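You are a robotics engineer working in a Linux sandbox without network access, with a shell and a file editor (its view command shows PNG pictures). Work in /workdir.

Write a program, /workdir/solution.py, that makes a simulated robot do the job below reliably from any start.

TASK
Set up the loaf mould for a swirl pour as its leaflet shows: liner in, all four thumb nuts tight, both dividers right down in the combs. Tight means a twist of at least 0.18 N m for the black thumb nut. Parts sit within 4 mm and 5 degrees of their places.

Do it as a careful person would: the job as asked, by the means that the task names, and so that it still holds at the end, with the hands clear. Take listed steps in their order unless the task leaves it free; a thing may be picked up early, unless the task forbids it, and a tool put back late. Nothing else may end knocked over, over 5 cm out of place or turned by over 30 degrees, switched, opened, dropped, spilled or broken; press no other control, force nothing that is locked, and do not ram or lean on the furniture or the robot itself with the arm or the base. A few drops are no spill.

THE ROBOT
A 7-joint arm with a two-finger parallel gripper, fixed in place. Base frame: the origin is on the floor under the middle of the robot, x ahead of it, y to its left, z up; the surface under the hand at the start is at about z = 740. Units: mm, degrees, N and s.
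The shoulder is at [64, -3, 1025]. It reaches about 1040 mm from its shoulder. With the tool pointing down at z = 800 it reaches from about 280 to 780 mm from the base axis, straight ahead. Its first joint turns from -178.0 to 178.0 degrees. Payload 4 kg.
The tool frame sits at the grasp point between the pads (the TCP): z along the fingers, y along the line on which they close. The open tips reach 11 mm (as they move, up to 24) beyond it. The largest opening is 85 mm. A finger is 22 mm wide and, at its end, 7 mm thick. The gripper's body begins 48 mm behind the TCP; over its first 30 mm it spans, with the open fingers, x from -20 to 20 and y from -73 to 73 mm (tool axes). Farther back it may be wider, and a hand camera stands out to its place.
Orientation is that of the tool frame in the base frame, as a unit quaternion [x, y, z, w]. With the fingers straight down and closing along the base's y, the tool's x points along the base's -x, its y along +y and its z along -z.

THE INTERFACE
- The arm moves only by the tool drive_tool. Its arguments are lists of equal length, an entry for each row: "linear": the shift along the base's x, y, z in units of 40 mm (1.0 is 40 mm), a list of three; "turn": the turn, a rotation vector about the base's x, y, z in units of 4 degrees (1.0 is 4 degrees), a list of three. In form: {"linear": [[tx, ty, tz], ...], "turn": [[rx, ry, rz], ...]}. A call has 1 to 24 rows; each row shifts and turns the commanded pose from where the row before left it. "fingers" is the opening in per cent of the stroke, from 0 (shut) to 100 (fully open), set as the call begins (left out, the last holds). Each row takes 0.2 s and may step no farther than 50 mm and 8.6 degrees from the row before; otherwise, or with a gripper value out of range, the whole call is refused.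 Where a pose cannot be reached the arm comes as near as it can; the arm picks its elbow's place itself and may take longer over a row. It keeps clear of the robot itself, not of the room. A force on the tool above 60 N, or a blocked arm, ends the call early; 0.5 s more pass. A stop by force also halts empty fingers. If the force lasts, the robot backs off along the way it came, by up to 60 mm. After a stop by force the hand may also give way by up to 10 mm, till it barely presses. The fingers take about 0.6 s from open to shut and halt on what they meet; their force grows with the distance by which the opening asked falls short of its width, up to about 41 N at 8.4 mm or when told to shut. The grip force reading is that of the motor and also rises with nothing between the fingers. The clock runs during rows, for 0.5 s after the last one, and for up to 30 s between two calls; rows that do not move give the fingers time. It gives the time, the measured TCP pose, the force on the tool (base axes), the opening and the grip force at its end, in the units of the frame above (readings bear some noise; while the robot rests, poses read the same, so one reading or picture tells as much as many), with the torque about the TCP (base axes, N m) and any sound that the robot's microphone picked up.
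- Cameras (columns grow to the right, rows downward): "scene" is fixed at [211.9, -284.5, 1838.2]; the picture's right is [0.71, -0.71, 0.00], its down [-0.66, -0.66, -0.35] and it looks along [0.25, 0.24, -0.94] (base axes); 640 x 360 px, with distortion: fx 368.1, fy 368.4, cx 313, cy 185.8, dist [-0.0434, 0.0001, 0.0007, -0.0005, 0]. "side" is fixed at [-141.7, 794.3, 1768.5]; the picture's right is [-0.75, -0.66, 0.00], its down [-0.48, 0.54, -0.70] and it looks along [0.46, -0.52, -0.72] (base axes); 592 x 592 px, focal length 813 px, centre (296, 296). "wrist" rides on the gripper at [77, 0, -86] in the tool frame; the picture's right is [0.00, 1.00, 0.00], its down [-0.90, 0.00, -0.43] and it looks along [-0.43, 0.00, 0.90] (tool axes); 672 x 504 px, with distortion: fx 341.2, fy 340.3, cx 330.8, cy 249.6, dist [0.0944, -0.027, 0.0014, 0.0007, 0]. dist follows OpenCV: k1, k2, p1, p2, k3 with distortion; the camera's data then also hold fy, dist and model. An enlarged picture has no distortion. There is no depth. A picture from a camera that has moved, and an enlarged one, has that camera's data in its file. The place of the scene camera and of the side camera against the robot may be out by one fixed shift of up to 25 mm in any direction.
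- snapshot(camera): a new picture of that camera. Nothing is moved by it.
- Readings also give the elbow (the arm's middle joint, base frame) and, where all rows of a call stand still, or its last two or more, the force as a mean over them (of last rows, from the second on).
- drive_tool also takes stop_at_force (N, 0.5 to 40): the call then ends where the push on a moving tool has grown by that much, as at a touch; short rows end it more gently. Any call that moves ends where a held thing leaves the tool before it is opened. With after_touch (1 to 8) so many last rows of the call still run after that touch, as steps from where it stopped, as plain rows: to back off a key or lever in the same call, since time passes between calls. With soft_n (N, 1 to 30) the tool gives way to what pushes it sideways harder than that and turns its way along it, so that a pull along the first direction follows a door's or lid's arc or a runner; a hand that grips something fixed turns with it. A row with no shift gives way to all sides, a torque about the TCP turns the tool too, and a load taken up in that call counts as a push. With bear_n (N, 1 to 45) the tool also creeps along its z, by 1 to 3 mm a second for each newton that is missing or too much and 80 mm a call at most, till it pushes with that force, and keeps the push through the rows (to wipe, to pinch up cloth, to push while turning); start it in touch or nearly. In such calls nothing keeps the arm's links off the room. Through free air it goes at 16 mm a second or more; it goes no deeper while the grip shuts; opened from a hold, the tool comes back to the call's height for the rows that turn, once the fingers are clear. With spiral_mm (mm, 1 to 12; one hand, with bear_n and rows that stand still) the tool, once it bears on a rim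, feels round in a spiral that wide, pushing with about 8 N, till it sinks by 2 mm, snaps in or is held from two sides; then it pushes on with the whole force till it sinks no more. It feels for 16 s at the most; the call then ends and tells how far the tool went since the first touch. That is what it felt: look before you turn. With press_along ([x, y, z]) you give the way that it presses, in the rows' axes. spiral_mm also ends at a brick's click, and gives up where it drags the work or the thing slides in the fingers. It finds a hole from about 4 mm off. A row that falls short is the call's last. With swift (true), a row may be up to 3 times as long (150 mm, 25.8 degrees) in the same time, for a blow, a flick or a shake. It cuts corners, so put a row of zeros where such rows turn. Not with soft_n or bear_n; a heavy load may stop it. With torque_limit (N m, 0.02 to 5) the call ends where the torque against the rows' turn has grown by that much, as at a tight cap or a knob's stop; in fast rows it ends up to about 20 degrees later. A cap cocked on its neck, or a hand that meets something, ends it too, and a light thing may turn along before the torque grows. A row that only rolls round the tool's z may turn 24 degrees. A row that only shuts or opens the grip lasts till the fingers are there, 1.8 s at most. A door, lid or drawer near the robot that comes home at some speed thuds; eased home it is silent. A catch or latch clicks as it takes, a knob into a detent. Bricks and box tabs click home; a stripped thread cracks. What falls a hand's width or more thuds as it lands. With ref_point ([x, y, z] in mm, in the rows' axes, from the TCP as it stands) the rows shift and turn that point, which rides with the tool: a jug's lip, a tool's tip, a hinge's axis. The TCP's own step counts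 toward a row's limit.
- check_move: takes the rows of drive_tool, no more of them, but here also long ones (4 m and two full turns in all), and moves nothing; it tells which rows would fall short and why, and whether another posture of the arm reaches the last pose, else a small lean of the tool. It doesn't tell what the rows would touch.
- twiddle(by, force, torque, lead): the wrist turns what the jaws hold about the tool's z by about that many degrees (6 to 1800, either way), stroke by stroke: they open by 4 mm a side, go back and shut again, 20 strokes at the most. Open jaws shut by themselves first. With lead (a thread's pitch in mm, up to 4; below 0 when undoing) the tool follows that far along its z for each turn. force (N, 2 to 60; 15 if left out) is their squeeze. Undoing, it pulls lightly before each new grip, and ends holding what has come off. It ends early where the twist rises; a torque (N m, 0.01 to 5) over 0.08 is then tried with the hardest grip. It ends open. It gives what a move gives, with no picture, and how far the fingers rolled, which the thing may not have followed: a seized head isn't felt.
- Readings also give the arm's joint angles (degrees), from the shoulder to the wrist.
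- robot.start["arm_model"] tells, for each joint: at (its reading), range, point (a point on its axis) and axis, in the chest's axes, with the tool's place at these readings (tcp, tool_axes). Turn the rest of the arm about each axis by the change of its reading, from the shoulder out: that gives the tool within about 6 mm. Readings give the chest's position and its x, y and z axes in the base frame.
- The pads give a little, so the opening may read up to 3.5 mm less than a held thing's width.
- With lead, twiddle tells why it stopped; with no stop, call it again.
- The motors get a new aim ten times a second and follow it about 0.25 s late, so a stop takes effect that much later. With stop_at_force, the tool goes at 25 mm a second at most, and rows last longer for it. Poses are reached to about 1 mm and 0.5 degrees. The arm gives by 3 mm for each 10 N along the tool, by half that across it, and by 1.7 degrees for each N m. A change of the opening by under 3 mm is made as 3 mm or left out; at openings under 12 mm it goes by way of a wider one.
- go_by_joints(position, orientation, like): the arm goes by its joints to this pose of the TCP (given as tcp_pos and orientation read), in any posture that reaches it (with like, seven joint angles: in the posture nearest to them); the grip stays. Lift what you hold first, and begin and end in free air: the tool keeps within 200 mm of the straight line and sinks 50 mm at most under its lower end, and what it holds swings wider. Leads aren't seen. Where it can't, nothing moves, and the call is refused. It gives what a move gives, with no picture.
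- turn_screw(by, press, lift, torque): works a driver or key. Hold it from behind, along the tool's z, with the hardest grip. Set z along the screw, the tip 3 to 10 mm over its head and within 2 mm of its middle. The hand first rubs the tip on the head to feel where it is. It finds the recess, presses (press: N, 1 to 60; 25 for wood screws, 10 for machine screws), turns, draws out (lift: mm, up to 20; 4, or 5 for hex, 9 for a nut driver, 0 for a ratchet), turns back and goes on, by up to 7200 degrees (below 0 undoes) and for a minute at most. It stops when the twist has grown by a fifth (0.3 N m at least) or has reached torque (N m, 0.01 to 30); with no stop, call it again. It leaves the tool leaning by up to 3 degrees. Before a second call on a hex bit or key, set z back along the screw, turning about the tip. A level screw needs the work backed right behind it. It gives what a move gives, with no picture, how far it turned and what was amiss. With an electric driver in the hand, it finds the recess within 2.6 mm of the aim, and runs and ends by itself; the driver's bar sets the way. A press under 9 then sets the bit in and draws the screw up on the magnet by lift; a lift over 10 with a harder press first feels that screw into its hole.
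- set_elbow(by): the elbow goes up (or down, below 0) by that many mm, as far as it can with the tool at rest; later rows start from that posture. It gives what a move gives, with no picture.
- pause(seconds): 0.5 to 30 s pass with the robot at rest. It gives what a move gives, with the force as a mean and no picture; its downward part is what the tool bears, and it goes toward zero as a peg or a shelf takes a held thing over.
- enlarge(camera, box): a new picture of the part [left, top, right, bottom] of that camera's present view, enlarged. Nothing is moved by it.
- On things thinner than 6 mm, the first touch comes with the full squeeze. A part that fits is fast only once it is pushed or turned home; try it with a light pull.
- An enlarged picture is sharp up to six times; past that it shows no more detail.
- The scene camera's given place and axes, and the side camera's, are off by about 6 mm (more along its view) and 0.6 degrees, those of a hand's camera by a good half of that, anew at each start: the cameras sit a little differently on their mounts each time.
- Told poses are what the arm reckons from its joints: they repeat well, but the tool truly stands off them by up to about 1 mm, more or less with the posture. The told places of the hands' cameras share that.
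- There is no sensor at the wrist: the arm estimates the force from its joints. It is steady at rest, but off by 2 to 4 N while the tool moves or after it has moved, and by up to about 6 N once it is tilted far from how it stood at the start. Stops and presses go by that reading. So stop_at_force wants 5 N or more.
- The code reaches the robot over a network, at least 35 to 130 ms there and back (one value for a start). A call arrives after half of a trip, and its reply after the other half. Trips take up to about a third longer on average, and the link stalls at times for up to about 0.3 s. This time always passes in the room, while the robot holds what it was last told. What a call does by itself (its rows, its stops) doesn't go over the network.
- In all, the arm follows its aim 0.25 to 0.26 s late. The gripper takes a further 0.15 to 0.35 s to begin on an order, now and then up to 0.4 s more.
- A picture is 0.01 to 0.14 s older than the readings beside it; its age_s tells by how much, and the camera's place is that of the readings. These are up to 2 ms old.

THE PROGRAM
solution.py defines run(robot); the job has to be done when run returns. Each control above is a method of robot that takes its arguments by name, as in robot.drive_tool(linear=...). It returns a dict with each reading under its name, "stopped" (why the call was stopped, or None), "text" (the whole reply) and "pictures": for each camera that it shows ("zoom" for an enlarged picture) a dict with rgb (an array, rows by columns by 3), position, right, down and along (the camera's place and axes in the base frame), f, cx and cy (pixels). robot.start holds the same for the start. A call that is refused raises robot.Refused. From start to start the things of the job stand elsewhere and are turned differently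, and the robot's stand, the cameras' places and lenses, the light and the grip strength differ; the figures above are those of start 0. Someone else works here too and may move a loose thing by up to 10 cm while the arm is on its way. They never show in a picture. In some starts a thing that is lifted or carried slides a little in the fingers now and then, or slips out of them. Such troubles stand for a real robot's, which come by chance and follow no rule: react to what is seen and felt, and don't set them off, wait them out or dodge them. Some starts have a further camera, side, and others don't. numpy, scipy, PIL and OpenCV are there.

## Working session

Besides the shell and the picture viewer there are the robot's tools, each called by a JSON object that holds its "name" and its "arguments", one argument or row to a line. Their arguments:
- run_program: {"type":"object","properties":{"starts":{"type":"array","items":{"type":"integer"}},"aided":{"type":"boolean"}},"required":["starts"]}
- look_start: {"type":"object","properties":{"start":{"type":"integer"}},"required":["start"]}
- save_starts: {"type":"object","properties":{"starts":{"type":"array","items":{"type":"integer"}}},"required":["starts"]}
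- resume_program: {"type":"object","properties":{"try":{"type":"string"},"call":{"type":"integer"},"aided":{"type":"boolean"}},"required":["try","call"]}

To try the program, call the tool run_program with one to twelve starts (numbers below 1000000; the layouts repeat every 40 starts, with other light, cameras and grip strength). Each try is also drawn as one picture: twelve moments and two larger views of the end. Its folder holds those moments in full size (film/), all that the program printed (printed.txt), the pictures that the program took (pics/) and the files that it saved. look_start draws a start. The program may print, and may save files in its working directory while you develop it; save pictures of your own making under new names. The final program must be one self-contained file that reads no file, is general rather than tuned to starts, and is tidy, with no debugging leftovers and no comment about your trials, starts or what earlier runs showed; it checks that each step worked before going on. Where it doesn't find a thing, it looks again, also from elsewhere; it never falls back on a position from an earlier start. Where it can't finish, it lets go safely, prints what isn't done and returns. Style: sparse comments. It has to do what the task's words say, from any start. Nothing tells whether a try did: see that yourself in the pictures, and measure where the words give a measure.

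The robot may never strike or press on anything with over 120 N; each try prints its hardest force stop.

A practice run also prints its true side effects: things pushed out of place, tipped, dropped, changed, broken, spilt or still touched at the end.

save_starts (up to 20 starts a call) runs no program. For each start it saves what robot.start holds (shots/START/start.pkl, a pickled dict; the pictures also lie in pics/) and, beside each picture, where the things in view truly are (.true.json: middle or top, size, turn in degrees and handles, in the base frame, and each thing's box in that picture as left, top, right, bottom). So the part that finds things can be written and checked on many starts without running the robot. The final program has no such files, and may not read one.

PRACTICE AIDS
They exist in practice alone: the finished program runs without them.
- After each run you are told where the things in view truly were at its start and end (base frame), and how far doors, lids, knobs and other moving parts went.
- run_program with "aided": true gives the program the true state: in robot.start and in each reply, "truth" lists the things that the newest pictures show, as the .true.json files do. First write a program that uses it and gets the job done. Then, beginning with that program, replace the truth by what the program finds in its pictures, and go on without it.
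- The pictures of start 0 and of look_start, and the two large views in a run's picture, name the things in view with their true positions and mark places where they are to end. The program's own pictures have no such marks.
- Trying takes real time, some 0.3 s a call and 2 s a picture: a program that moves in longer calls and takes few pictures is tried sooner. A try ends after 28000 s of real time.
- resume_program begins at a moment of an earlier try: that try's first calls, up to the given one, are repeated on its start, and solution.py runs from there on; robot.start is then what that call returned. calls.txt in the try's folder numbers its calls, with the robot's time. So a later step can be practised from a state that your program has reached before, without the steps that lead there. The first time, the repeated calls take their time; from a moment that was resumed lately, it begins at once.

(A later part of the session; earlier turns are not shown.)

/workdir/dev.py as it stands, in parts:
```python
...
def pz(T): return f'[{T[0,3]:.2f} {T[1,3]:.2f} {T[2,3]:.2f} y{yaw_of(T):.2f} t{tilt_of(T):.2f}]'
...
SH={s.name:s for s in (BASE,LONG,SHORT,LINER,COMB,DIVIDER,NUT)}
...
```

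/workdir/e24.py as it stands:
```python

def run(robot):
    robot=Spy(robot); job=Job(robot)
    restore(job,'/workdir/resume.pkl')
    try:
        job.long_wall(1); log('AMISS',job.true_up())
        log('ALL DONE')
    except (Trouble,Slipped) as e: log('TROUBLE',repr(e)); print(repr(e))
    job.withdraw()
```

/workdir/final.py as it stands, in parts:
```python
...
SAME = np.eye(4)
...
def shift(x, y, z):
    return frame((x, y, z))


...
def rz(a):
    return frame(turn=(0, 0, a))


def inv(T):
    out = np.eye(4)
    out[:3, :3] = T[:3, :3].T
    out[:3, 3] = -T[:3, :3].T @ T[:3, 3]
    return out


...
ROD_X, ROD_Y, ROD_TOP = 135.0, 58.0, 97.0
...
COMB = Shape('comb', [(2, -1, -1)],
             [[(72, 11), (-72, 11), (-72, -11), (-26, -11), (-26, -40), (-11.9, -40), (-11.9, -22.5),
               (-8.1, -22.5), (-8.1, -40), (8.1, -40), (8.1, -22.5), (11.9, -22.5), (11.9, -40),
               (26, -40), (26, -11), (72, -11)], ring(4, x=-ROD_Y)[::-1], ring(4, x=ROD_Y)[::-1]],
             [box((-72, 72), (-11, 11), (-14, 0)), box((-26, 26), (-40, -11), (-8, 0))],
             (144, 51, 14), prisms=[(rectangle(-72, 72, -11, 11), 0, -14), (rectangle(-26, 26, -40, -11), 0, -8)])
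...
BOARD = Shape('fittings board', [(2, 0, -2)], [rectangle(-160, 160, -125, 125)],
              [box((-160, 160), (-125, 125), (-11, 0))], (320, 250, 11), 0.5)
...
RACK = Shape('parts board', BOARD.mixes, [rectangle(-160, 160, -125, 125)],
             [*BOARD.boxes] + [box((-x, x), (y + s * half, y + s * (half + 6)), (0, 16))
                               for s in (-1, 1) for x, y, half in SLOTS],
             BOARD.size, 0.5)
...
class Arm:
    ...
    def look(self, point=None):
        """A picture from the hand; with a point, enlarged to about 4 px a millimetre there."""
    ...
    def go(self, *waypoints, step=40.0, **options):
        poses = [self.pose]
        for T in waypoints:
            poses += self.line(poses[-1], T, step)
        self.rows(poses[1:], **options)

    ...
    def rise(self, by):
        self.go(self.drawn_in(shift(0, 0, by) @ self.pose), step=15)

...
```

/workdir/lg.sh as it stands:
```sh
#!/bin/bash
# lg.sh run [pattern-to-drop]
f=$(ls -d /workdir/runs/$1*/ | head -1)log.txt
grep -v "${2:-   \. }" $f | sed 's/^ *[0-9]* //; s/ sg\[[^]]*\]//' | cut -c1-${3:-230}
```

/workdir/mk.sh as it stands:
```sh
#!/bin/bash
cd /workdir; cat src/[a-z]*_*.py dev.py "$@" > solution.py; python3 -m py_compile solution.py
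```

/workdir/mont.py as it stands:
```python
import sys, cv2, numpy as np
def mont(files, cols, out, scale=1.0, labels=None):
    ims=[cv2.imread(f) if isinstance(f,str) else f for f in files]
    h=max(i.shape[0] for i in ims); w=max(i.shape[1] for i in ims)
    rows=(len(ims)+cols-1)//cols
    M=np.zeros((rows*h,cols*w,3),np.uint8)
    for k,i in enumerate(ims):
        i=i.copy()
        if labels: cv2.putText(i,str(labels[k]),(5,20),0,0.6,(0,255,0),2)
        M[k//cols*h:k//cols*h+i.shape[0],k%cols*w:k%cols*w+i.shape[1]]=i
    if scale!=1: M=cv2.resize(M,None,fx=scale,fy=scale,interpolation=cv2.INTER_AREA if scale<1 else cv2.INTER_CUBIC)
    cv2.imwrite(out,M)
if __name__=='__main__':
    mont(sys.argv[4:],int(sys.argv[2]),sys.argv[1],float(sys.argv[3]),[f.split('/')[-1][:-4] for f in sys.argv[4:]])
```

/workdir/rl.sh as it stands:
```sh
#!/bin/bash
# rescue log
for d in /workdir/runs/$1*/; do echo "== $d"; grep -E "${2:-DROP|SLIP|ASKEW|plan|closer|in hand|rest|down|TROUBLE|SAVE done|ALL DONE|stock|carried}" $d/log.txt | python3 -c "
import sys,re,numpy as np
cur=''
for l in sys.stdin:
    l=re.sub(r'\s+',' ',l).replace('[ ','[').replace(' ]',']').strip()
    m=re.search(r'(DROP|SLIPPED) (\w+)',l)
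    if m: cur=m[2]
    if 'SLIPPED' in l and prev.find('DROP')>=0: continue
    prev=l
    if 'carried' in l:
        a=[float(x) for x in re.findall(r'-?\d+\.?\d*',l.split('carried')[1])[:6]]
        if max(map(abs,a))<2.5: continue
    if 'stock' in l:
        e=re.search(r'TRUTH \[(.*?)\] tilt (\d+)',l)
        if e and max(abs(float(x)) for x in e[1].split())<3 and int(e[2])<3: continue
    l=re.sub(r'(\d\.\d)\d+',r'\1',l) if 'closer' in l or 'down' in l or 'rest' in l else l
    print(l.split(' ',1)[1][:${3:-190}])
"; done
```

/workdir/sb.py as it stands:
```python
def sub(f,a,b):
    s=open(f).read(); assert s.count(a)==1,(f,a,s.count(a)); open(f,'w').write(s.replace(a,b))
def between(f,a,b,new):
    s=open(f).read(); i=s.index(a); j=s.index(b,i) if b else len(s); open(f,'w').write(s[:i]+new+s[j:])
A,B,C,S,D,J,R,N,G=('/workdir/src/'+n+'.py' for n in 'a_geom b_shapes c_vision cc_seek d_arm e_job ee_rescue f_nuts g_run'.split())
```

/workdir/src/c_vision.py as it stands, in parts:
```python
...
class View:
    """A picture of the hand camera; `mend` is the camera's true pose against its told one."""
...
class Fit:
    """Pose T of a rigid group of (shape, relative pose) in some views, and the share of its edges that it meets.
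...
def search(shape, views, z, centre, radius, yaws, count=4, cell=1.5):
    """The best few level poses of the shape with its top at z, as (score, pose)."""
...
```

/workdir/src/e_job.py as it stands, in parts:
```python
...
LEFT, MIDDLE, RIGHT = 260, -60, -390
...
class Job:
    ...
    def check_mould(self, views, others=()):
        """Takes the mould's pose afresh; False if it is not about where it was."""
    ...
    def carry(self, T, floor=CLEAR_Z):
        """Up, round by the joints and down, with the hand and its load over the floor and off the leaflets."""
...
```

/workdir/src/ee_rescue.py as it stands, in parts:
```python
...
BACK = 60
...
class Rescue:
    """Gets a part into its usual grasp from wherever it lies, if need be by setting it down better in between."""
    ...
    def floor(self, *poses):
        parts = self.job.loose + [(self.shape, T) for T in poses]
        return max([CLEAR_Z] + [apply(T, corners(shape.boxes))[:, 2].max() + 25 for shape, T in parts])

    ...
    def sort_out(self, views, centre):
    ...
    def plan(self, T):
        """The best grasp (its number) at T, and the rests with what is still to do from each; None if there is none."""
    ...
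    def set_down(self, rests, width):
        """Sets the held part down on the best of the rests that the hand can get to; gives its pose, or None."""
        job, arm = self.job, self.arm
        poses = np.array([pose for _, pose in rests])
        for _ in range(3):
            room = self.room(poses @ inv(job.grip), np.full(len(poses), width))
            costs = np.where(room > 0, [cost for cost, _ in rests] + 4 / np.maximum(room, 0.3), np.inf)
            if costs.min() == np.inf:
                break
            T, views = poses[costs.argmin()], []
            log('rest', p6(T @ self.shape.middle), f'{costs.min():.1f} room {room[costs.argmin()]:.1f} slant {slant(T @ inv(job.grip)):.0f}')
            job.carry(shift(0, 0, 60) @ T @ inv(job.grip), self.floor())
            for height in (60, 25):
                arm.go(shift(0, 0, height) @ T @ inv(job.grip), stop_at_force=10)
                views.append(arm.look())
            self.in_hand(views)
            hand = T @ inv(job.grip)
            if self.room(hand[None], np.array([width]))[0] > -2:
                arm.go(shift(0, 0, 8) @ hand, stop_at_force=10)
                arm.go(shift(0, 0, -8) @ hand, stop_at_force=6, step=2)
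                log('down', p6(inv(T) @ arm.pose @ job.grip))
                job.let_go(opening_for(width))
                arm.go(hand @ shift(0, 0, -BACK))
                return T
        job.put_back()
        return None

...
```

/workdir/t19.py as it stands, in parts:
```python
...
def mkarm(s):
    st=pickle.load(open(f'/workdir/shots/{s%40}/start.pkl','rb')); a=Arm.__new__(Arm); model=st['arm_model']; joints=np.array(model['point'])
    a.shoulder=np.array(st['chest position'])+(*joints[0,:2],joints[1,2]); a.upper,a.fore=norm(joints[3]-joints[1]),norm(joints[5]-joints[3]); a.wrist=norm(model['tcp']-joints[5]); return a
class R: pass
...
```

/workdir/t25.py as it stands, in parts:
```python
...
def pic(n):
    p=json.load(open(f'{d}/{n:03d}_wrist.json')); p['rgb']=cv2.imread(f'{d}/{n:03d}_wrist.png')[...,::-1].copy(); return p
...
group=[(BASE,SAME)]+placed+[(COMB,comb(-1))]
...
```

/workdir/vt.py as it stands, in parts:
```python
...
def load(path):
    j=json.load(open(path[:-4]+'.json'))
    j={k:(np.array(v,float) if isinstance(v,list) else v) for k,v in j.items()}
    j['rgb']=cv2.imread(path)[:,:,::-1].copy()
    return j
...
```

```bash
cd /workdir && ./lg.sh 046_start205 NOTHING 210 | awk -F'#' '{n=$2+0} n>=292 && n<=336' | grep -v 'cand' | cut -c1-200; for r in 032_start101 032_start102 032_start103 037_start110 042_start132 042_start135 042_start140; do echo "== $r"; awk '/SLIPPED long|DROP long/{p=1} p&&/plan|rest|down|closer|in hand/{print} /SAVE done/{p=0}' runs/$r/log.txt | sed 's/^ *[0-9]* //; s/  */ /g' | grep 'rest \|down' | cut -c1-110; done
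```

```text
#292 closer 1 [-0.54  0.15  0.66][ 0.18  0.03 -0.12] [30, 30, 9, 9] 1.00/60 TRUTH [-0.9  0.3 -0.3] tilt 90/90.3 yaw -88.0
#293    . drive 1 [0. 0. 0.] {'fingers': 100.0} t 577.2 p 575.0 -170.8 822.1 F 2.5 -1.3 0.6 M -0.01 0.44 0.6 g 85.1 0.0 j -38 65 -3 56 -31 90 137
#294    . drive 2 [ -1.2   41.93 -42.36] {'stop_at_force': 10} t 580.2 p 575.2 -128.6 779.1 F 1.8 -2.2 1.8 M -0.2 0.14 0.41 g 85.1 0.1 j -35 66 -3 63 -33 82 140
#295    . drive 1 [0. 0. 0.] {'fingers': 0.0} t 581.3 p 574.9 -129.0 779.1 F 1.7 -2.4 1.6 M -0.08 0.18 0.38 g 76.8 25.5 j -35 66 -3 63 -33 82 140
#296    . drive 3 [ 0.  0. 30.] {} t 582.5 p 574.5 -128.2 809.1 F 2.9 -2.1 0.5 M -0.18 0.2 0.25 g 76.8 24.8 j -35 63 -3 64 -33 84 138
#296 rest [ 695.14 -218.58  885.1 ][ 69.37  69.23 -69.37] 10.9 room 6.0 slant 45
#297    . drive 20 [ 42.79  -5.85 140.47] {} t 587.1 p 617.7 -135.1 949.5 F 2.3 -1.8 -1.1 M -0.16 0.33 0.24 g 76.8 25.0 j -28 47 9 66 -43 85 79
#298    . drive 20 [ 41.87 -19.4   51.07] {} t 591.7 p 659.5 -154.3 1000.9 F 1.2 -0.4 0.6 M -0.37 0.35 0.05 g 76.8 25.0 j -19 38 23 73 -52 74 11
#299    . drive 20 [ 22.75 -32.8   32.02] {} t 596.2 p 681.6 -187.3 1033.4 F 1.8 0.6 0.8 M -0.17 0.48 -0.07 g 76.8 25.2 j -8 32 37 83 -62 59 -54
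#300    . drive 16 [  0.58 -31.95  -3.13] {} t 600.0 p 681.7 -219.3 1029.3 F 1.6 0.7 1.2 M -0.3 0.51 0.0 g 76.8 24.5 j 0 30 44 94 -74 45 -99
#301    . drive 5 [  0.48   0.05 -83.93] {} t 601.6 p 682.0 -219.3 945.6 F 2.3 -0.2 0.1 M -0.05 0.49 0.03 g 76.8 24.4 j -3 37 39 101 -90 40 -81
#301 carried [-0.04 -0.05 -0.29][0.37 0.33 0.1 ] [-28.  33.  -0. 100. -75.  20. -86.] [-3.0, 36.8, 39.0, 100.9, -89.7, 40.2, -81.4]
#302    . drive 1 [ 0.18  0.05 -0.23] {'stop_at_force': 10} t 602.4 p 682.1 -219.2 945.2 F 2.5 0.2 0.1 M -0.17 0.42 0.05 g 76.8 25.4 j -4 37 38 101 -91 41 -80
#305    . drive 1 [ -0.08   0.47 -35.23] {'stop_at_force': 10} t 605.1 p 682.7 -219.6 934.6 F 2.9 1.3 2.6 M -0.3 0.54 -0.15 g 76.8 24.5 j -4 38 38 102 -93 41 -77 stopped in row 1: the force on the too
#307 in hand [-0.67 -0.38 -0.14][-0.01  0.05  0.14] 0.83/88 TRUTH [50.4  0.6  0.6] tilt 90/90.3 yaw -2.0
#307 rest [ 695.14 -218.58  885.1 ][ 46.81  80.89 -46.81] 27.4 room 6.0 slant 45
#308    . drive 11 [ 0.65 -5.78 94.72] {} t 612.2 p 682.7 -225.7 1028.7 F 1.2 -0.1 -0.3 M -0.25 0.23 0.22 g 76.8 24.3 j -18 40 36 75 -70 74 -81
#309    . drive 5 [  0.55   0.32 -84.28] {} t 613.7 p 683.6 -225.3 943.6 F 0.9 -0.2 1.9 M -0.3 0.5 0.27 g 76.8 24.7 j -20 45 32 82 -76 68 -70
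#309 carried [ 0.34 -0.1   0.82][0.22 0.07 0.2 ] [-38.  42.  -0.  81. -56.  52. -78.] [-19.7, 45.1, 32.4, 81.9, -75.7, 67.5, -70.0]
#310    . drive 1 [-0.35 -0.08  0.82] {'stop_at_force': 10} t 614.5 p 683.8 -224.4 944.5 F 1.0 0.0 1.9 M -0.3 0.46 0.25 g 76.8 24.6 j -20 45 32 82 -76 68 -70
#313    . drive 1 [ -0.41  -0.78 -35.09] {'stop_at_force': 10} t 617.3 p 683.8 -224.3 934.2 F 2.0 0.6 2.6 M -0.48 0.45 0.17 g 76.8 24.7 j -20 46 31 82 -76 67 -68 stopped in row 1: the force on the too
#315 in hand [ 2.81 -0.06  3.62][-0.26  1.48 -0.11] 0.72/88 TRUTH [45.5  0.1 -0. ] tilt 90/90.3 yaw 22.0
#316    . drive 1 [ -0.58  -0.51 -37.57] {'stop_at_force': 10} t 622.8 p 683.8 -225.4 934.4 F 1.8 1.4 2.5 M -0.46 0.31 0.01 g 76.8 25.0 j -21 46 31 82 -76 67 -68 stopped in row 1: the force on the too
#317    . drive 20 [ -0.73  -0.23 -39.61] {'stop_at_force': 6} t 624.2 p 683.7 -225.2 934.5 F 1.1 0.9 2.1 M -0.34 0.28 -0.03 g 76.8 24.3 j -21 46 31 82 -76 67 -68 stopped in row 4: the force on the to
#317 down [-45.23   1.26  -0.13][-0.48  0.04 -1.25]
#318    . drive 1 [0. 0. 0.] {'fingers': 100.0} t 625.4 p 683.7 -225.1 934.4 F 1.2 0.7 1.7 M -0.36 0.28 -0.03 g 85.1 0.1 j -21 46 31 82 -76 67 -68
#319    . drive 3 [-18.45 -10.67  21.11] {} t 626.5 p 664.6 -235.6 955.5 F 2.4 0.8 1.2 M -0.37 0.36 -0.11 g 85.1 0.0 j -22 43 32 83 -74 69 -69
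#320    . drive 1 [-19.67 -11.57 -25.29] {} t 627.5 p 644.9 -247.7 930.5 F 4.3 0.8 2.6 M -0.5 0.77 0.14 g 85.1 0.2 j -25 45 31 87 -76 69 -62
#320   plan 429 of 2806 rests 32 best 785 usual False 4.1+10.9 w12.0 slant 45 [  0.     0.   -41.38][-0. 45.  0.]
#321    . drive 20 [-25.83  47.76 155.31] {} t 637.7 p 619.0 -199.6 1085.2 F 2.6 -0.3 1.3 M -0.26 0.43 0.15 g 85.1 0.0 j -16 32 33 68 -46 82 -50
#322    . drive 20 [-30.54  21.24 -13.59] {} t 642.3 p 588.5 -178.5 1072.5 F 2.0 -0.5 -0.3 M -0.05 0.21 -0.03 g 85.1 0.1 j -3 28 25 67 -10 78 19
#323    . drive 20 [30.98  8.3  12.49] {} t 646.9 p 619.7 -169.9 1084.2 F 1.0 -0.4 -0.6 M -0.12 -0.02 -0.06 g 85.1 0.0 j 6 26 14 75 24 64 75
#324    . drive 12 [ 33.95  23.55 -13.66] {} t 649.9 p 653.9 -145.1 1070.7 F 0.4 0.7 0.6 M -0.14 0.05 0.02 g 85.1 0.2 j 13 27 12 83 42 55 96
#325    . drive 8 [  -0.25   -1.25 -143.31] {} t 652.0 p 653.9 -147.9 926.7 F 0.2 0.1 1.0 M 0.12 -0.09 -0.05 g 85.1 0.1 j 16 38 17 96 52 38 76
#325 carried [-0.55 -0.55  1.53][-0.04 -0.03  0.19] [ 5. 37.  0. 95. 64. 46. 69.] [15.9, 38.0, 17.3, 95.7, 52.2, 38.0, 75.9]
#326    . drive 1 [0. 0. 0.] {'fingers': 100.0} t 652.8 p 653.8 -148.0 927.2 F 0.2 0.1 1.0 M 0.12 -0.09 -0.06 g 85.1 0.0 j 16 38 17 96 52 38 76
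#327    . drive 1 [-35.78  -6.59  10.8 ] {} t 653.6 p 617.2 -154.1 938.4 F 0.1 0.0 1.3 M 0.04 0.11 0.09 g 85.1 0.0 j 17 33 19 103 56 36 73
#330    . drive 2 [61.53 34.6   0.11] {} t 655.7 p 679.8 -119.6 938.1 F 0.8 -0.6 -0.5 M -0.2 0.05 0.03 g 85.1 0.2 j 16 40 14 88 49 45 80
#333    . drive 1 [-25.64 -26.39 -10.63] {} t 657.8 p 653.8 -145.5 927.6 F 0.8 0.6 0.0 M -0.24 -0.01 -0.26 g 85.1 0.0 j 17 38 18 96 52 38 76
#335 closer 3 [ 1.67  0.43 -0.55][ 0.13 -0.89 -0.13] [-84, -89, -100, -93] 0.26/349 TRUTH [ 59.  109.8 -11.8] tilt 90/89.1 yaw 34.0
#336    . drive 1 [0. 0. 0.] {'fingers': 100.0} t 660.1 p 653.6 -145.8 927.9 F 0.6 0.4 0.4 M -0.15 0.01 -0.3 g 85.1 0.0 j 17 38 18 96 52 38 76
== 032_start101
#187 rest [ 496.37 -383.58 897.13][ 92.48 -50.69 92.48] 23.2 room 6.0 slant 15
#197 rest [ 338.79 -124.09 885.79][ 71.15 -68.06 71.15] 23.9 room 6.0 slant 11
#207 down [ 0.22 -0.76 -0.09][-0.18 -0.06 0.27]
#222 rest [588.79 -34.09 779.29][-130.08 124.42 0. ] 4.5 room 6.0 slant 0
#233 down [ 0.13 -0.64 -1.67][-0.15 -0.17 -0.2 ]
== 032_start102
#106 rest [ 541.95 -469.14 789.69][-42.64 174.88 0. ] 4.2 room 6.0 slant 15
#117 down [-0.3 -1.71 -4.38][ 0.34 -0.46 0.02]
#245 rest [ 541.95 -469.14 789.69][-42.67 174.87 0. ] 4.2 room 6.0 slant 0
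#256 down [-0.73 -0.81 5.24][0.34 0.16 0.08]
== 032_start103
#182 rest [ 507.56 -526.52 896.86][-23.55 -87.75 -23.55] 23.1 room 6.0 slant 90
#196 down [-0.1 -0.41 -0.81][ 0.12 -0.17 0.22]
#252 rest [ 651.06 -180.34 778.66][-127.21 127.35 0. ] 4.4 room 6.0 slant 60
#264 down [-0.73 -1.01 -4.11][ 0.07 -0.46 -0.3 ]
== 037_start110
== 042_start132
== 042_start135
== 042_start140
```

```bash
cd /workdir && python3 - <<'E'
from ld import *
d='runs/046_start205'
ns=sorted(int(f[-8:-4]) for f in glob.glob(d+'/view*.pkl')); print(ns[:40]); print(sorted(os.listdir(d+'/pics'))[:10])
E
ls runs/046_start205/*.jpg | tr '\n' ' '; ls runs/046_start205/film
```

```text
[115, 118, 123, 127, 131, 135, 139, 143, 148, 152, 156, 160, 164, 168, 173, 178, 183, 187, 191, 195, 206, 209, 220, 225, 230, 235, 239, 243, 251, 264, 268, 272, 276, 280, 284, 292, 304, 307, 312, 315]
['140_wrist.json', '140_wrist.png', '143_wrist.json', '143_wrist.png', '147_wrist.json', '147_wrist.png', '152_wrist.json', '152_wrist.png', '157_wrist.json', '157_wrist.png']
runs/046_start205/c251_0.jpg runs/046_start205/c292_0.jpg runs/046_start205/c335_0.jpg runs/046_start205/c335_1.jpg runs/046_start205/c335_2.jpg runs/046_start205/c373_0.jpg runs/046_start205/c373_1.jpg runs/046_start205/c420_0.jpg runs/046_start205/c420_1.jpg runs/046_start205/c420_2.jpg runs/046_start205/h436_0.jpg runs/046_start205/i209_0.jpg runs/046_start205/i209_1.jpg runs/046_start205/i307_0.jpg runs/046_start205/i307_1.jpg runs/046_start205/i315_0.jpg runs/046_start205/i315_1.jpg runs/046_start205/m143_0.jpg runs/046_start205/m143_1.jpg runs/046_start205/m143_2.jpg runs/046_start205/m143_3.jpg runs/046_start205/m143_4.jpg runs/046_start205/m143_5.jpg runs/046_start205/m168_0.jpg runs/046_start205/m168_1.jpg runs/046_start205/m168_2.jpg runs/046_start205/m168_3.jpg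 runs/046_start205/m168_4.jpg runs/046_start205/m168_5.jpg runs/046_start205/m195_0.jpg runs/046_start205/m195_1.jpg runs/046_start205/m195_2.jpg runs/046_start205/m195_3.jpg runs/046_start205/m195_4.jpg runs/046_start205/m195_5.jpg runs/046_start205/m243_0.jpg runs/046_start205/m243_1.jpg runs/046_start205/m243_2.jpg runs/046_start205/m243_3.jpg runs/046_start205/m243_4.jpg runs/046_start205/m243_5.jpg runs/046_start205/m284_0.jpg runs/046_start205/m284_1.jpg runs/046_start205/m284_2.jpg runs/046_start205/m284_3.jpg runs/046_start205/m284_4.jpg runs/046_start205/m284_5.jpg runs/046_start205/m362_0.jpg runs/046_start205/m362_1.jpg runs/046_start205/m362_2.jpg runs/046_start205/m362_3.jpg runs/046_start205/m362_4.jpg runs/046_start205/m362_5.jpg runs/046_start205/m406_0.jpg runs/046_start205/m406_1.jpg runs/046_start205/m406_2.jpg runs/046_start205/m406_3.jpg runs/046_start205/m406_4.jpg runs/046_start205/m406_5.jpg runs/046_start205/m429_0.jpg runs/046_start205/m436_0.jpg runs/046_start205/m446_0.jpg runs/046_start205/m446_1.jpg runs/046_start205/m478_0.jpg runs/046_start205/m478_1.jpg runs/046_start205/m478_2.jpg runs/046_start205/m478_3.jpg runs/046_start205/m478_4.jpg runs/046_start205/m478_5.jpg runs/046_start205/m503_0.jpg runs/046_start205/m503_1.jpg runs/046_start205/m503_2.jpg runs/046_start205/m503_3.jpg runs/046_start205/m503_4.jpg runs/046_start205/m503_5.jpg runs/046_start205/m530_0.jpg runs/046_start205/m530_1.jpg runs/046_start205/m530_2.jpg runs/046_start205/m530_3.jpg runs/046_start205/m530_4.jpg runs/046_start205/m530_5.jpg runs/046_start205/m556_0.jpg runs/046_start205/m556_1.jpg runs/046_start205/m556_2.jpg runs/046_start205/m556_3.jpg runs/046_start205/m556_4.jpg runs/046_start205/m556_5.jpg runs/046_start205/p446_0.jpg runs/046_start205/p446_1.jpg 00_0s.png
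01_27s.png
02_78s.png
03_103s.png
04_139s.png
05_174s.png
06_266s.png
07_383s.png
08_506s.png
09_672s.png
10_978s.png
11_1094s.png
```

```bash
cd /workdir && ./lg.sh 046_start205 NOTHING 230 | awk -F'#' '{n=$2+0} n>=252 && n<=257' | cut -c1-230; python3 - <<'E'
from sb import *
sub(R,'''            job.carry(shift(0, 0, 60) @ T @ inv(job.grip), self.floor())
            for height in (60, 25):
                arm.go(shift(0, 0, height) @ T @ inv(job.grip), stop_at_force=10)
                views.append(arm.look())
''','''            job.carry(shift(0, 0, 90) @ T @ inv(job.grip), self.floor())
            for height in (60, 25):
                arm.go(shift(0, 0, height) @ T @ inv(job.grip), stop_at_force=8)
                if arm.stopped:
                    # An early touch shows how far the part has slid down in the fingers.
                    job.grip = inv(arm.pose) @ shift(0, 0, (T - arm.pose @ job.grip)[2, 3]) @ arm.pose @ job.grip
                    arm.rise(height)
                views.append(arm.look())
''')
sub(R,'''                arm.go(hand @ shift(0, 0, -BACK))
                return T
''','''                arm.go(arm.pose @ shift(0, 0, 30 - BACK))
                return T
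''')
E
./mk.sh e24.py
```

```text
#252    . drive 1 [0. 0. 0.] {'fingers': 100.0} t 489.6 p 575.0 -170.4 822.1 F 2.3 -1.9 1.2 M -0.23 0.51 0.49 g 84.7 0.1 j -38 65 -3 57 -32 89 137
#253    . drive 2 [ -1.39  41.93 -42.4 ] {'stop_at_force': 10} t 492.6 p 574.0 -128.5 779.1 F 2.3 -1.4 0.6 M 0.06 0.19 0.47 g 84.7 0.0 j -36 66 -4 64 -32 81 139
#254    . drive 1 [0. 0. 0.] {'fingers': 0.0} t 494.4 p 573.9 -128.9 779.1 F 1.8 -1.5 0.8 M 0.03 0.15 0.47 g 76.8 24.7 j -36 66 -4 64 -32 81 139
#255    . drive 3 [ 0.  0. 30.] {} t 495.6 p 573.1 -128.4 809.1 F 2.5 -0.4 -1.0 M -0.15 0.22 0.11 g 76.8 25.2 j -35 63 -3 64 -33 83 138
#255 rest [ 695.15 -218.56  885.1 ][-69.34 -69.24 -69.34] 10.9 room 6.0 slant 45
#256    . drive 20 [ 42.55  -6.36 140.48] {} t 496.8 p 574.2 -128.8 880.7 F 1.4 -1.7 0.5 M 0.04 0.07 0.18 g 28.1 0.0 j -36 57 -4 63 -33 89 133 stopped in row 4: the held thing left the tool; the commande
#256 SLIPPED long wall
#256 SAVE slip256 256
```

{"name": "resume_program", "arguments": {
  "try": "045_start205",
  "call": 114,
  "aided": true
}}

```text
start 205: the program ran to its end; ended at 770 s after 299 calls; force stops 0; side effects: none; picture: runs/047_start205/film.png
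truly, at the start (base frame, mm): grooved mould base middle [572.0, -130.0, 798.0], turned -90.0 degrees; purple mould liner middle [552.0, -375.0, 787.0], turned -90.0 degrees; long mould wall middle [526.0, 275.0, 789.0], turned 0.0 degrees; short mould wall middle [463.0, 81.0, 785.0], turned -90.0 degrees; red comb clamp middle [469.0, -473.0, 758.0], turned -90.0 degrees; swirl divider middle [527.0, 179.0, 801.0], turned 0.0 degrees; long mould wall middle [526.0, 225.0, 789.0], turned 0.0 degrees; short mould wall middle [593.0, 82.0, 785.0], turned -90.0 degrees; red comb clamp middle [635.0, -473.0, 758.0], turned -90.0 degrees; swirl divider middle [527.0, 133.0, 801.0], turned 0.0 degrees; black thumb nut middle [447.0, -547.0, 758.0], turned 0.0 degrees; black thumb nut middle [509.0, -559.0, 758.0], turned 80.0 degrees; black thumb nut middle [565.0, -554.0, 758.0], turned -111.0 degrees; black thumb nut middle [612.0, -568.0, 758.0], turned -6.0 degrees; slotted parts board middle [527.0, 177.0, 753.0], turned -90.0 degrees
truly, at the end (base frame, mm): grooved mould base middle [585.0, -130.0, 798.0], turned -90.0 degrees; purple mould liner middle [552.0, -375.0, 787.0], turned -90.0 degrees; long mould wall middle [546.0, -130.0, 790.0], turned -90.0 degrees; short mould wall middle [463.0, 81.0, 785.0], turned -90.0 degrees; red comb clamp middle [469.0, -473.0, 758.0], turned -90.0 degrees; swirl divider middle [527.0, 179.0, 801.0], turned 0.0 degrees; long mould wall middle [625.0, -129.0, 790.0], turned 90.0 degrees; short mould wall middle [593.0, 82.0, 785.0], turned -90.0 degrees; red comb clamp middle [635.0, -473.0, 758.0], turned -90.0 degrees; swirl divider middle [527.0, 134.0, 801.0], turned 0.0 degrees; black thumb nut middle [447.0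, -547.0, 758.0], turned 0.0 degrees; black thumb nut middle [509.0, -559.0, 758.0], turned 80.0 degrees; black thumb nut middle [565.0, -554.0, 758.0], turned -111.0 degrees; black thumb nut middle [612.0, -568.0, 758.0], turned -6.0 degrees; slotted parts board middle [527.0, 177.0, 753.0], turned -90.0 degrees; loaf mould leaflet middle [881.0, 115.0, 873.0], turned -87.0 degrees
```

```bash
cd /workdir && cp final_v1.py solution.py; ./rl.sh 047 'DROP|SLIP|ASKEW|plan|closer|in hand|rest|down|TROUBLE|SAVE done|ALL DONE|stock long|MAKE|FIND|AMISS' 170
```

```text
== /workdir/runs/047_start205/
#195 stock long wall 270 0.98/565 [574.13 -126.91 766.24][-69.1 67.73 -68.73] TRUTH [1.1 0.2 -0.2] tilt 90/89.1 yaw -89.0
#195 plan 0 of 2806 rests 0 best 0 usual True inf+0.0 w12.0 slant 89 [45. 0. 42.6][180. 0. 0.]
#195 MAKE WAY
#201 rest [465.3 -128.5 778.6][0. 0. 89.9] 3.8 room 6.0 slant 0
#209 in hand [-0.24 -0.15 4.2][-0.36 2.71 -0.09] 0.80/202 TRUTH [-0.1 -0.7 5.8] tilt 0/2.9 yaw 90.0
#211 down [0.3 -0.8 -4.6][-0.2 0.5 -0.1]
#242 stock long wall 292 0.80/977 [574.33 -127.02 766.7][-69.1 -70.6 69.92] TRUTH [-1. 0.7 0.4] tilt 90/90.6 yaw -89.0
#242 plan 197 of 2806 rests 32 best 2060 usual False 6.0+16.9 w77.0 slant 45 [0. -13.1 0.][-84.9 35.1 -35.1]
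#250 closer 1 [-0.5 0.2 0.8][0.3 0.0 -0.2] [30, 30, 14, 14] 1.0/61 TRUTH [-0.4 0.4 -0.5] tilt 90/90.2 yaw -89.0
#254 rest [695.1 -218.6 885.1][69.3 69.2 -69.3] 10.9 room 6.0 slant 45
#265 in hand [-0.3 -0.36 -0.32][0.41 -0.14 0.16] 1.00/88 TRUTH [0.9 0.1 0.1] tilt 91/89.7 yaw 104.0
#267 down [-0.8 0.4 0.9][0.2 0.0 0.3]
#270 plan 416 of 2806 rests 0 best 2 usual True 0.9+0.0 w12.0 slant 90 [-45. 0. -42.6][0. 0. -180.]
#282 closer 2 [0.1 0.2 0.3][0.8 0.2 -0.0] [96, 96, 26, 26] 0.9/215 TRUTH [-0. 0.6 -0.1] tilt 90/90.2 yaw 0.0
#308 SAVE done1 308
#365 plan 565 of 2806 rests 0 best 1 usual True 0.9+0.0 w12.0 slant 0 [-45. 0. 42.6][0. 180. 0.]
#377 closer 3 [0.8 -0.2 2.5][0.3 -0.0 -0.0] [181, 181, 53, 53] 0.8/478 TRUTH [-1.3 -0. -2.3] tilt 0/0.1 yaw 90.0
#402 SAVE done2 402
#409 AMISS []
#409 ALL DONE
```

```bash
cd /workdir && python3 - <<'E'
from t25 import *
bs={}
for shape,y,ns in ((BOARD,RIGHT,(36,39)),(RACK,LEFT,(43,46))):
    vs=[View(pic(n),85,mend) for n in ns]
    _,T=search(shape,vs,top-20+11,(500,y),220,np.arange(-45,45,1.5),1)[0]; f=Fit([(shape,SAME)],T,vs,(3,3,.3,.1,.1,2)); print(shape.name,pz(f.T),f.share); bs[shape.name]=f.T
pickle.dump(dict(mend=mend,bias=np.zeros(3),base=base,top=top,placed=[(s.name,T) for s,T in group[1:]],held=None,grip=SAME,n=429,boards=bs,source=None),open('resume.pkl','wb'))
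E
sed -i 's/job.long_wall(1); log/job.comb(1); log/' e24.py; ./mk.sh e24.py
```

```text
[571.58 -128.99 760.03 y89.95 t0.19] 0.9974424552429667
fittings board [551.57 -448.29 751.49 y0.00 t0.00] 0.8
parts board [526.57 177.93 751.27 y0.45 t0.03] 0.8449197860962567
```

{"name": "resume_program", "arguments": {
  "try": "043_start205",
  "call": 429,
  "aided": true
}}

```text
start 205: the program ran to its end; ended at 728 s after 39 calls; force stops 0; side effects: none; picture: runs/048_start205/film.png
truly, at the start (base frame, mm): grooved mould base middle [572.0, -130.0, 798.0], turned -90.0 degrees; purple mould liner middle [552.0, -375.0, 787.0], turned -90.0 degrees; long mould wall middle [526.0, 275.0, 789.0], turned 0.0 degrees; short mould wall middle [463.0, 81.0, 785.0], turned -90.0 degrees; red comb clamp middle [469.0, -473.0, 758.0], turned -90.0 degrees; swirl divider middle [527.0, 179.0, 801.0], turned 0.0 degrees; long mould wall middle [526.0, 225.0, 789.0], turned 0.0 degrees; short mould wall middle [593.0, 82.0, 785.0], turned -90.0 degrees; red comb clamp middle [635.0, -473.0, 758.0], turned -90.0 degrees; swirl divider middle [527.0, 133.0, 801.0], turned 0.0 degrees; black thumb nut middle [447.0, -547.0, 758.0], turned 0.0 degrees; black thumb nut middle [509.0, -559.0, 758.0], turned 80.0 degrees; black thumb nut middle [565.0, -554.0, 758.0], turned -111.0 degrees; black thumb nut middle [612.0, -568.0, 758.0], turned -6.0 degrees; slotted parts board middle [527.0, 177.0, 753.0], turned -90.0 degrees
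truly, at the end (base frame, mm): grooved mould base middle [572.0, -130.0, 798.0], turned -90.0 degrees; purple mould liner middle [573.0, -129.0, 796.0], turned 180.0 degrees; long mould wall middle [533.0, -129.0, 790.0], turned -90.0 degrees; red comb clamp middle [572.0, -251.0, 836.0], turned 90.0 degrees; swirl divider middle [527.0, 179.0, 801.0], turned 0.0 degrees; long mould wall middle [612.0, -129.0, 790.0], turned 90.0 degrees; short mould wall middle [572.0, -6.0, 794.0], turned -90.0 degrees; red comb clamp middle [573.0, -8.0, 836.0], turned -90.0 degrees; swirl divider middle [527.0, 134.0, 801.0], turned 0.0 degrees; black thumb nut middle [447.0, -547.0, 758.0], turned 0.0 degrees; black thumb nut middle [509.0, -559.0, 758.0], turned 80.0 degrees; black thumb nut middle [565.0, -554.0, 758.0], turned -111.0 degrees; black thumb nut middle [612.0, -568.0, 758.0], turned -6.0 degrees; slotted parts board middle [527.0, 177.0, 753.0], turned -90.0 degrees; loaf mould leaflet middle [881.0, 115.0, 873.0], turned -87.0 degrees
```

```bash
cd /workdir && cp final_v1.py solution.py; ./rl.sh 048 'DROP|SLIP|ASKEW|plan|closer|in hand|rest|down|TROUBLE|SAVE done|ALL DONE|stock comb|MAKE|FIND|AMISS|mould' 170
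```

```text
== /workdir/runs/048_start205/
#460 mould [0.21 -1.04 -0.06][0.24 0.1 -0.12] 0.68/2054 x0.68 False 4 TRUTH [-1.2 0.7]
#460 SAVE done7 460
#466 mould [-0.56 0.59 -0.28][-0.02 0.02 -0.07] 0.80/715 x0.79 False 4 TRUTH [-0.6 0.1]
#466 mould [0.25 0.52 -0.06][-0.1 0.04 0.14] 1.00/144 x0.96 True 5 TRUTH [-0.9 -0.5]
#466 AMISS []
#466 ALL DONE
```

```bash
cd /workdir && cat > t31.py <<'E'
import sys
sys.argv=['x']
exec(open('t19.py').read().split("if __name__")[0])
st=pickle.load(open('resume.pkl','rb'))
def pic(n):
    p=json.load(open(f'runs/043_start205/pics/{n:03d}_wrist.json')); p['rgb']=cv2.imread(f'runs/043_start205/pics/{n:03d}_wrist.png')[...,::-1].copy(); return p
draw=lambda *a:0
j=Job.__new__(Job); j.arm=mkarm(205); j.arm.robot=R(); j.arm.robot.truth=None; j.base=st['base']; j.top=st['top']; j.placed=[(SH[n],T) for n,T in st['placed']]; j.loose=[]; j.held=None; j.boards={s:st['boards'][s.name] for s in (BOARD,RACK)}
views=[View(pic(n),85,st['mend']) for n in (480,484,489,494,499,503)]
print(j.check_mould(views))
r=Rescue(j,COMB,shift(ROD_X+.2,0,83)@rz(-90)); r.sort_out(views,np.array([572,0.]))
stock=j.loose
for s,T in stock:
    if s is COMB:
        j.loose=[p for p in stock if p[1] is not T]; r.plan(T)
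E
python3 t31.py 2>&1 | cut -c1-170
```

```text
    1 #0   mould [-2.09 -0.99 -1.3 ][ 0.25  0.14 -0.06] 0.45/2730 x0.15 False 4 
    2 #0   mould [-12.82  -0.91  -0.67][ 0.27  0.16 -0.04] 0.65/2649 x0.58 False 6 
True
    8 #0      cand comb 192 0.81/627 [575.74  47.76 756.97][  0.96   1.14 179.11]
    8 #0   stock comb 192 0.81/627 [575.74  47.76 756.97][  0.96   1.14 179.11] 
   10 #0      cand divider 184 0.94/415 [527.09 134.9  801.27][-1.47  0.08  0.48]
   10 #0   stock divider 184 0.94/415 [527.09 134.9  801.27][-1.47  0.08  0.48] 
   10 #0      cand divider 148 0.89/381 [526.8  180.05 801.01][-1.6   0.1   0.51]
   10 #0   stock divider 148 0.89/381 [526.8  180.05 801.01][-1.6   0.1   0.51] 
   10 #0   spots
   26 #0   plan 2 of 2324 rests 132 best 1434 usual False 6.2+8.8 w52.0 slant 1 [ 0.   -8.75 20.94][127.28 127.28   0.  ]
```

```bash
cd /workdir && ls && rm -f resume.pkl && wc -l src/*.py && cat strip.py && cat mk.sh
```

```text
__pycache__
cal.py
chk.py
dev.py
e1.py
e10.py
e11.py
e12.py
e13.py
e14.py
e15.py
e16.py
e17.py
e18.py
e19.py
e2.py
e20.py
e21.py
e22.py
e23.py
e24.py
e3.py
e4.py
e5.py
e6.py
e7.py
e8.py
e9.py
ev.sh
final.py
final_v1.py
geo1.py
ld.py
lg.sh
mk.sh
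mont.py
old3
old4
old5
old6
old7
old8
old9
pics
plot.py
resume.pkl
rl.sh
runs
sb.py
shots
solution.py
src
st.py
start0
strip.py
t1.py
t10.py
t11.py
t12.py
t13.py
t14.py
t15.py
t16.py
t17.py
t18.py
t19.py
t2.py
t20.py
t21.py
t22.py
t23.py
t24.py
t25.py
t26.py
t27.py
t28.py
t28s.py
t29.py
t29s.py
t3.py
t30.py
t31.py
t4.py
t5.py
t6.py
t7.py
t8.py
t9.py
tru.py
v
vt.py
xlib.py
   100 src/a_geom.py
   157 src/b_shapes.py
   325 src/c_vision.py
   137 src/cc_seek.py
   154 src/d_arm.py
   518 src/e_job.py
   300 src/ee_rescue.py
   293 src/f_nuts.py
    26 src/g_run.py
  2010 total
import glob,re
out=[]
for f in sorted(glob.glob('/workdir/src/[a-z]*_*.py')):
    for l in open(f).read().rstrip('\n').split('\n'):
        if re.match(r'\s*(log\(|draw\(|save\(|resume\(|DBG|pickle\.dump|robot = Spy|hue = hue_share|if [^:]*: log\()',l): continue
        out.append(l.replace('Refused as e:','Refused:'))
    out.append('')
s='\n'.join(out)
s=re.sub(r'\n{4,}','\n\n\n',s); s=re.sub(r'([^\n])\n\n# ----',r'\1\n\n\n# ----',s)
open('/workdir/final.py','w').write(s)
#!/bin/bash
cd /workdir; cat src/[a-z]*_*.py dev.py "$@" > solution.py; python3 -m py_compile solution.py
```

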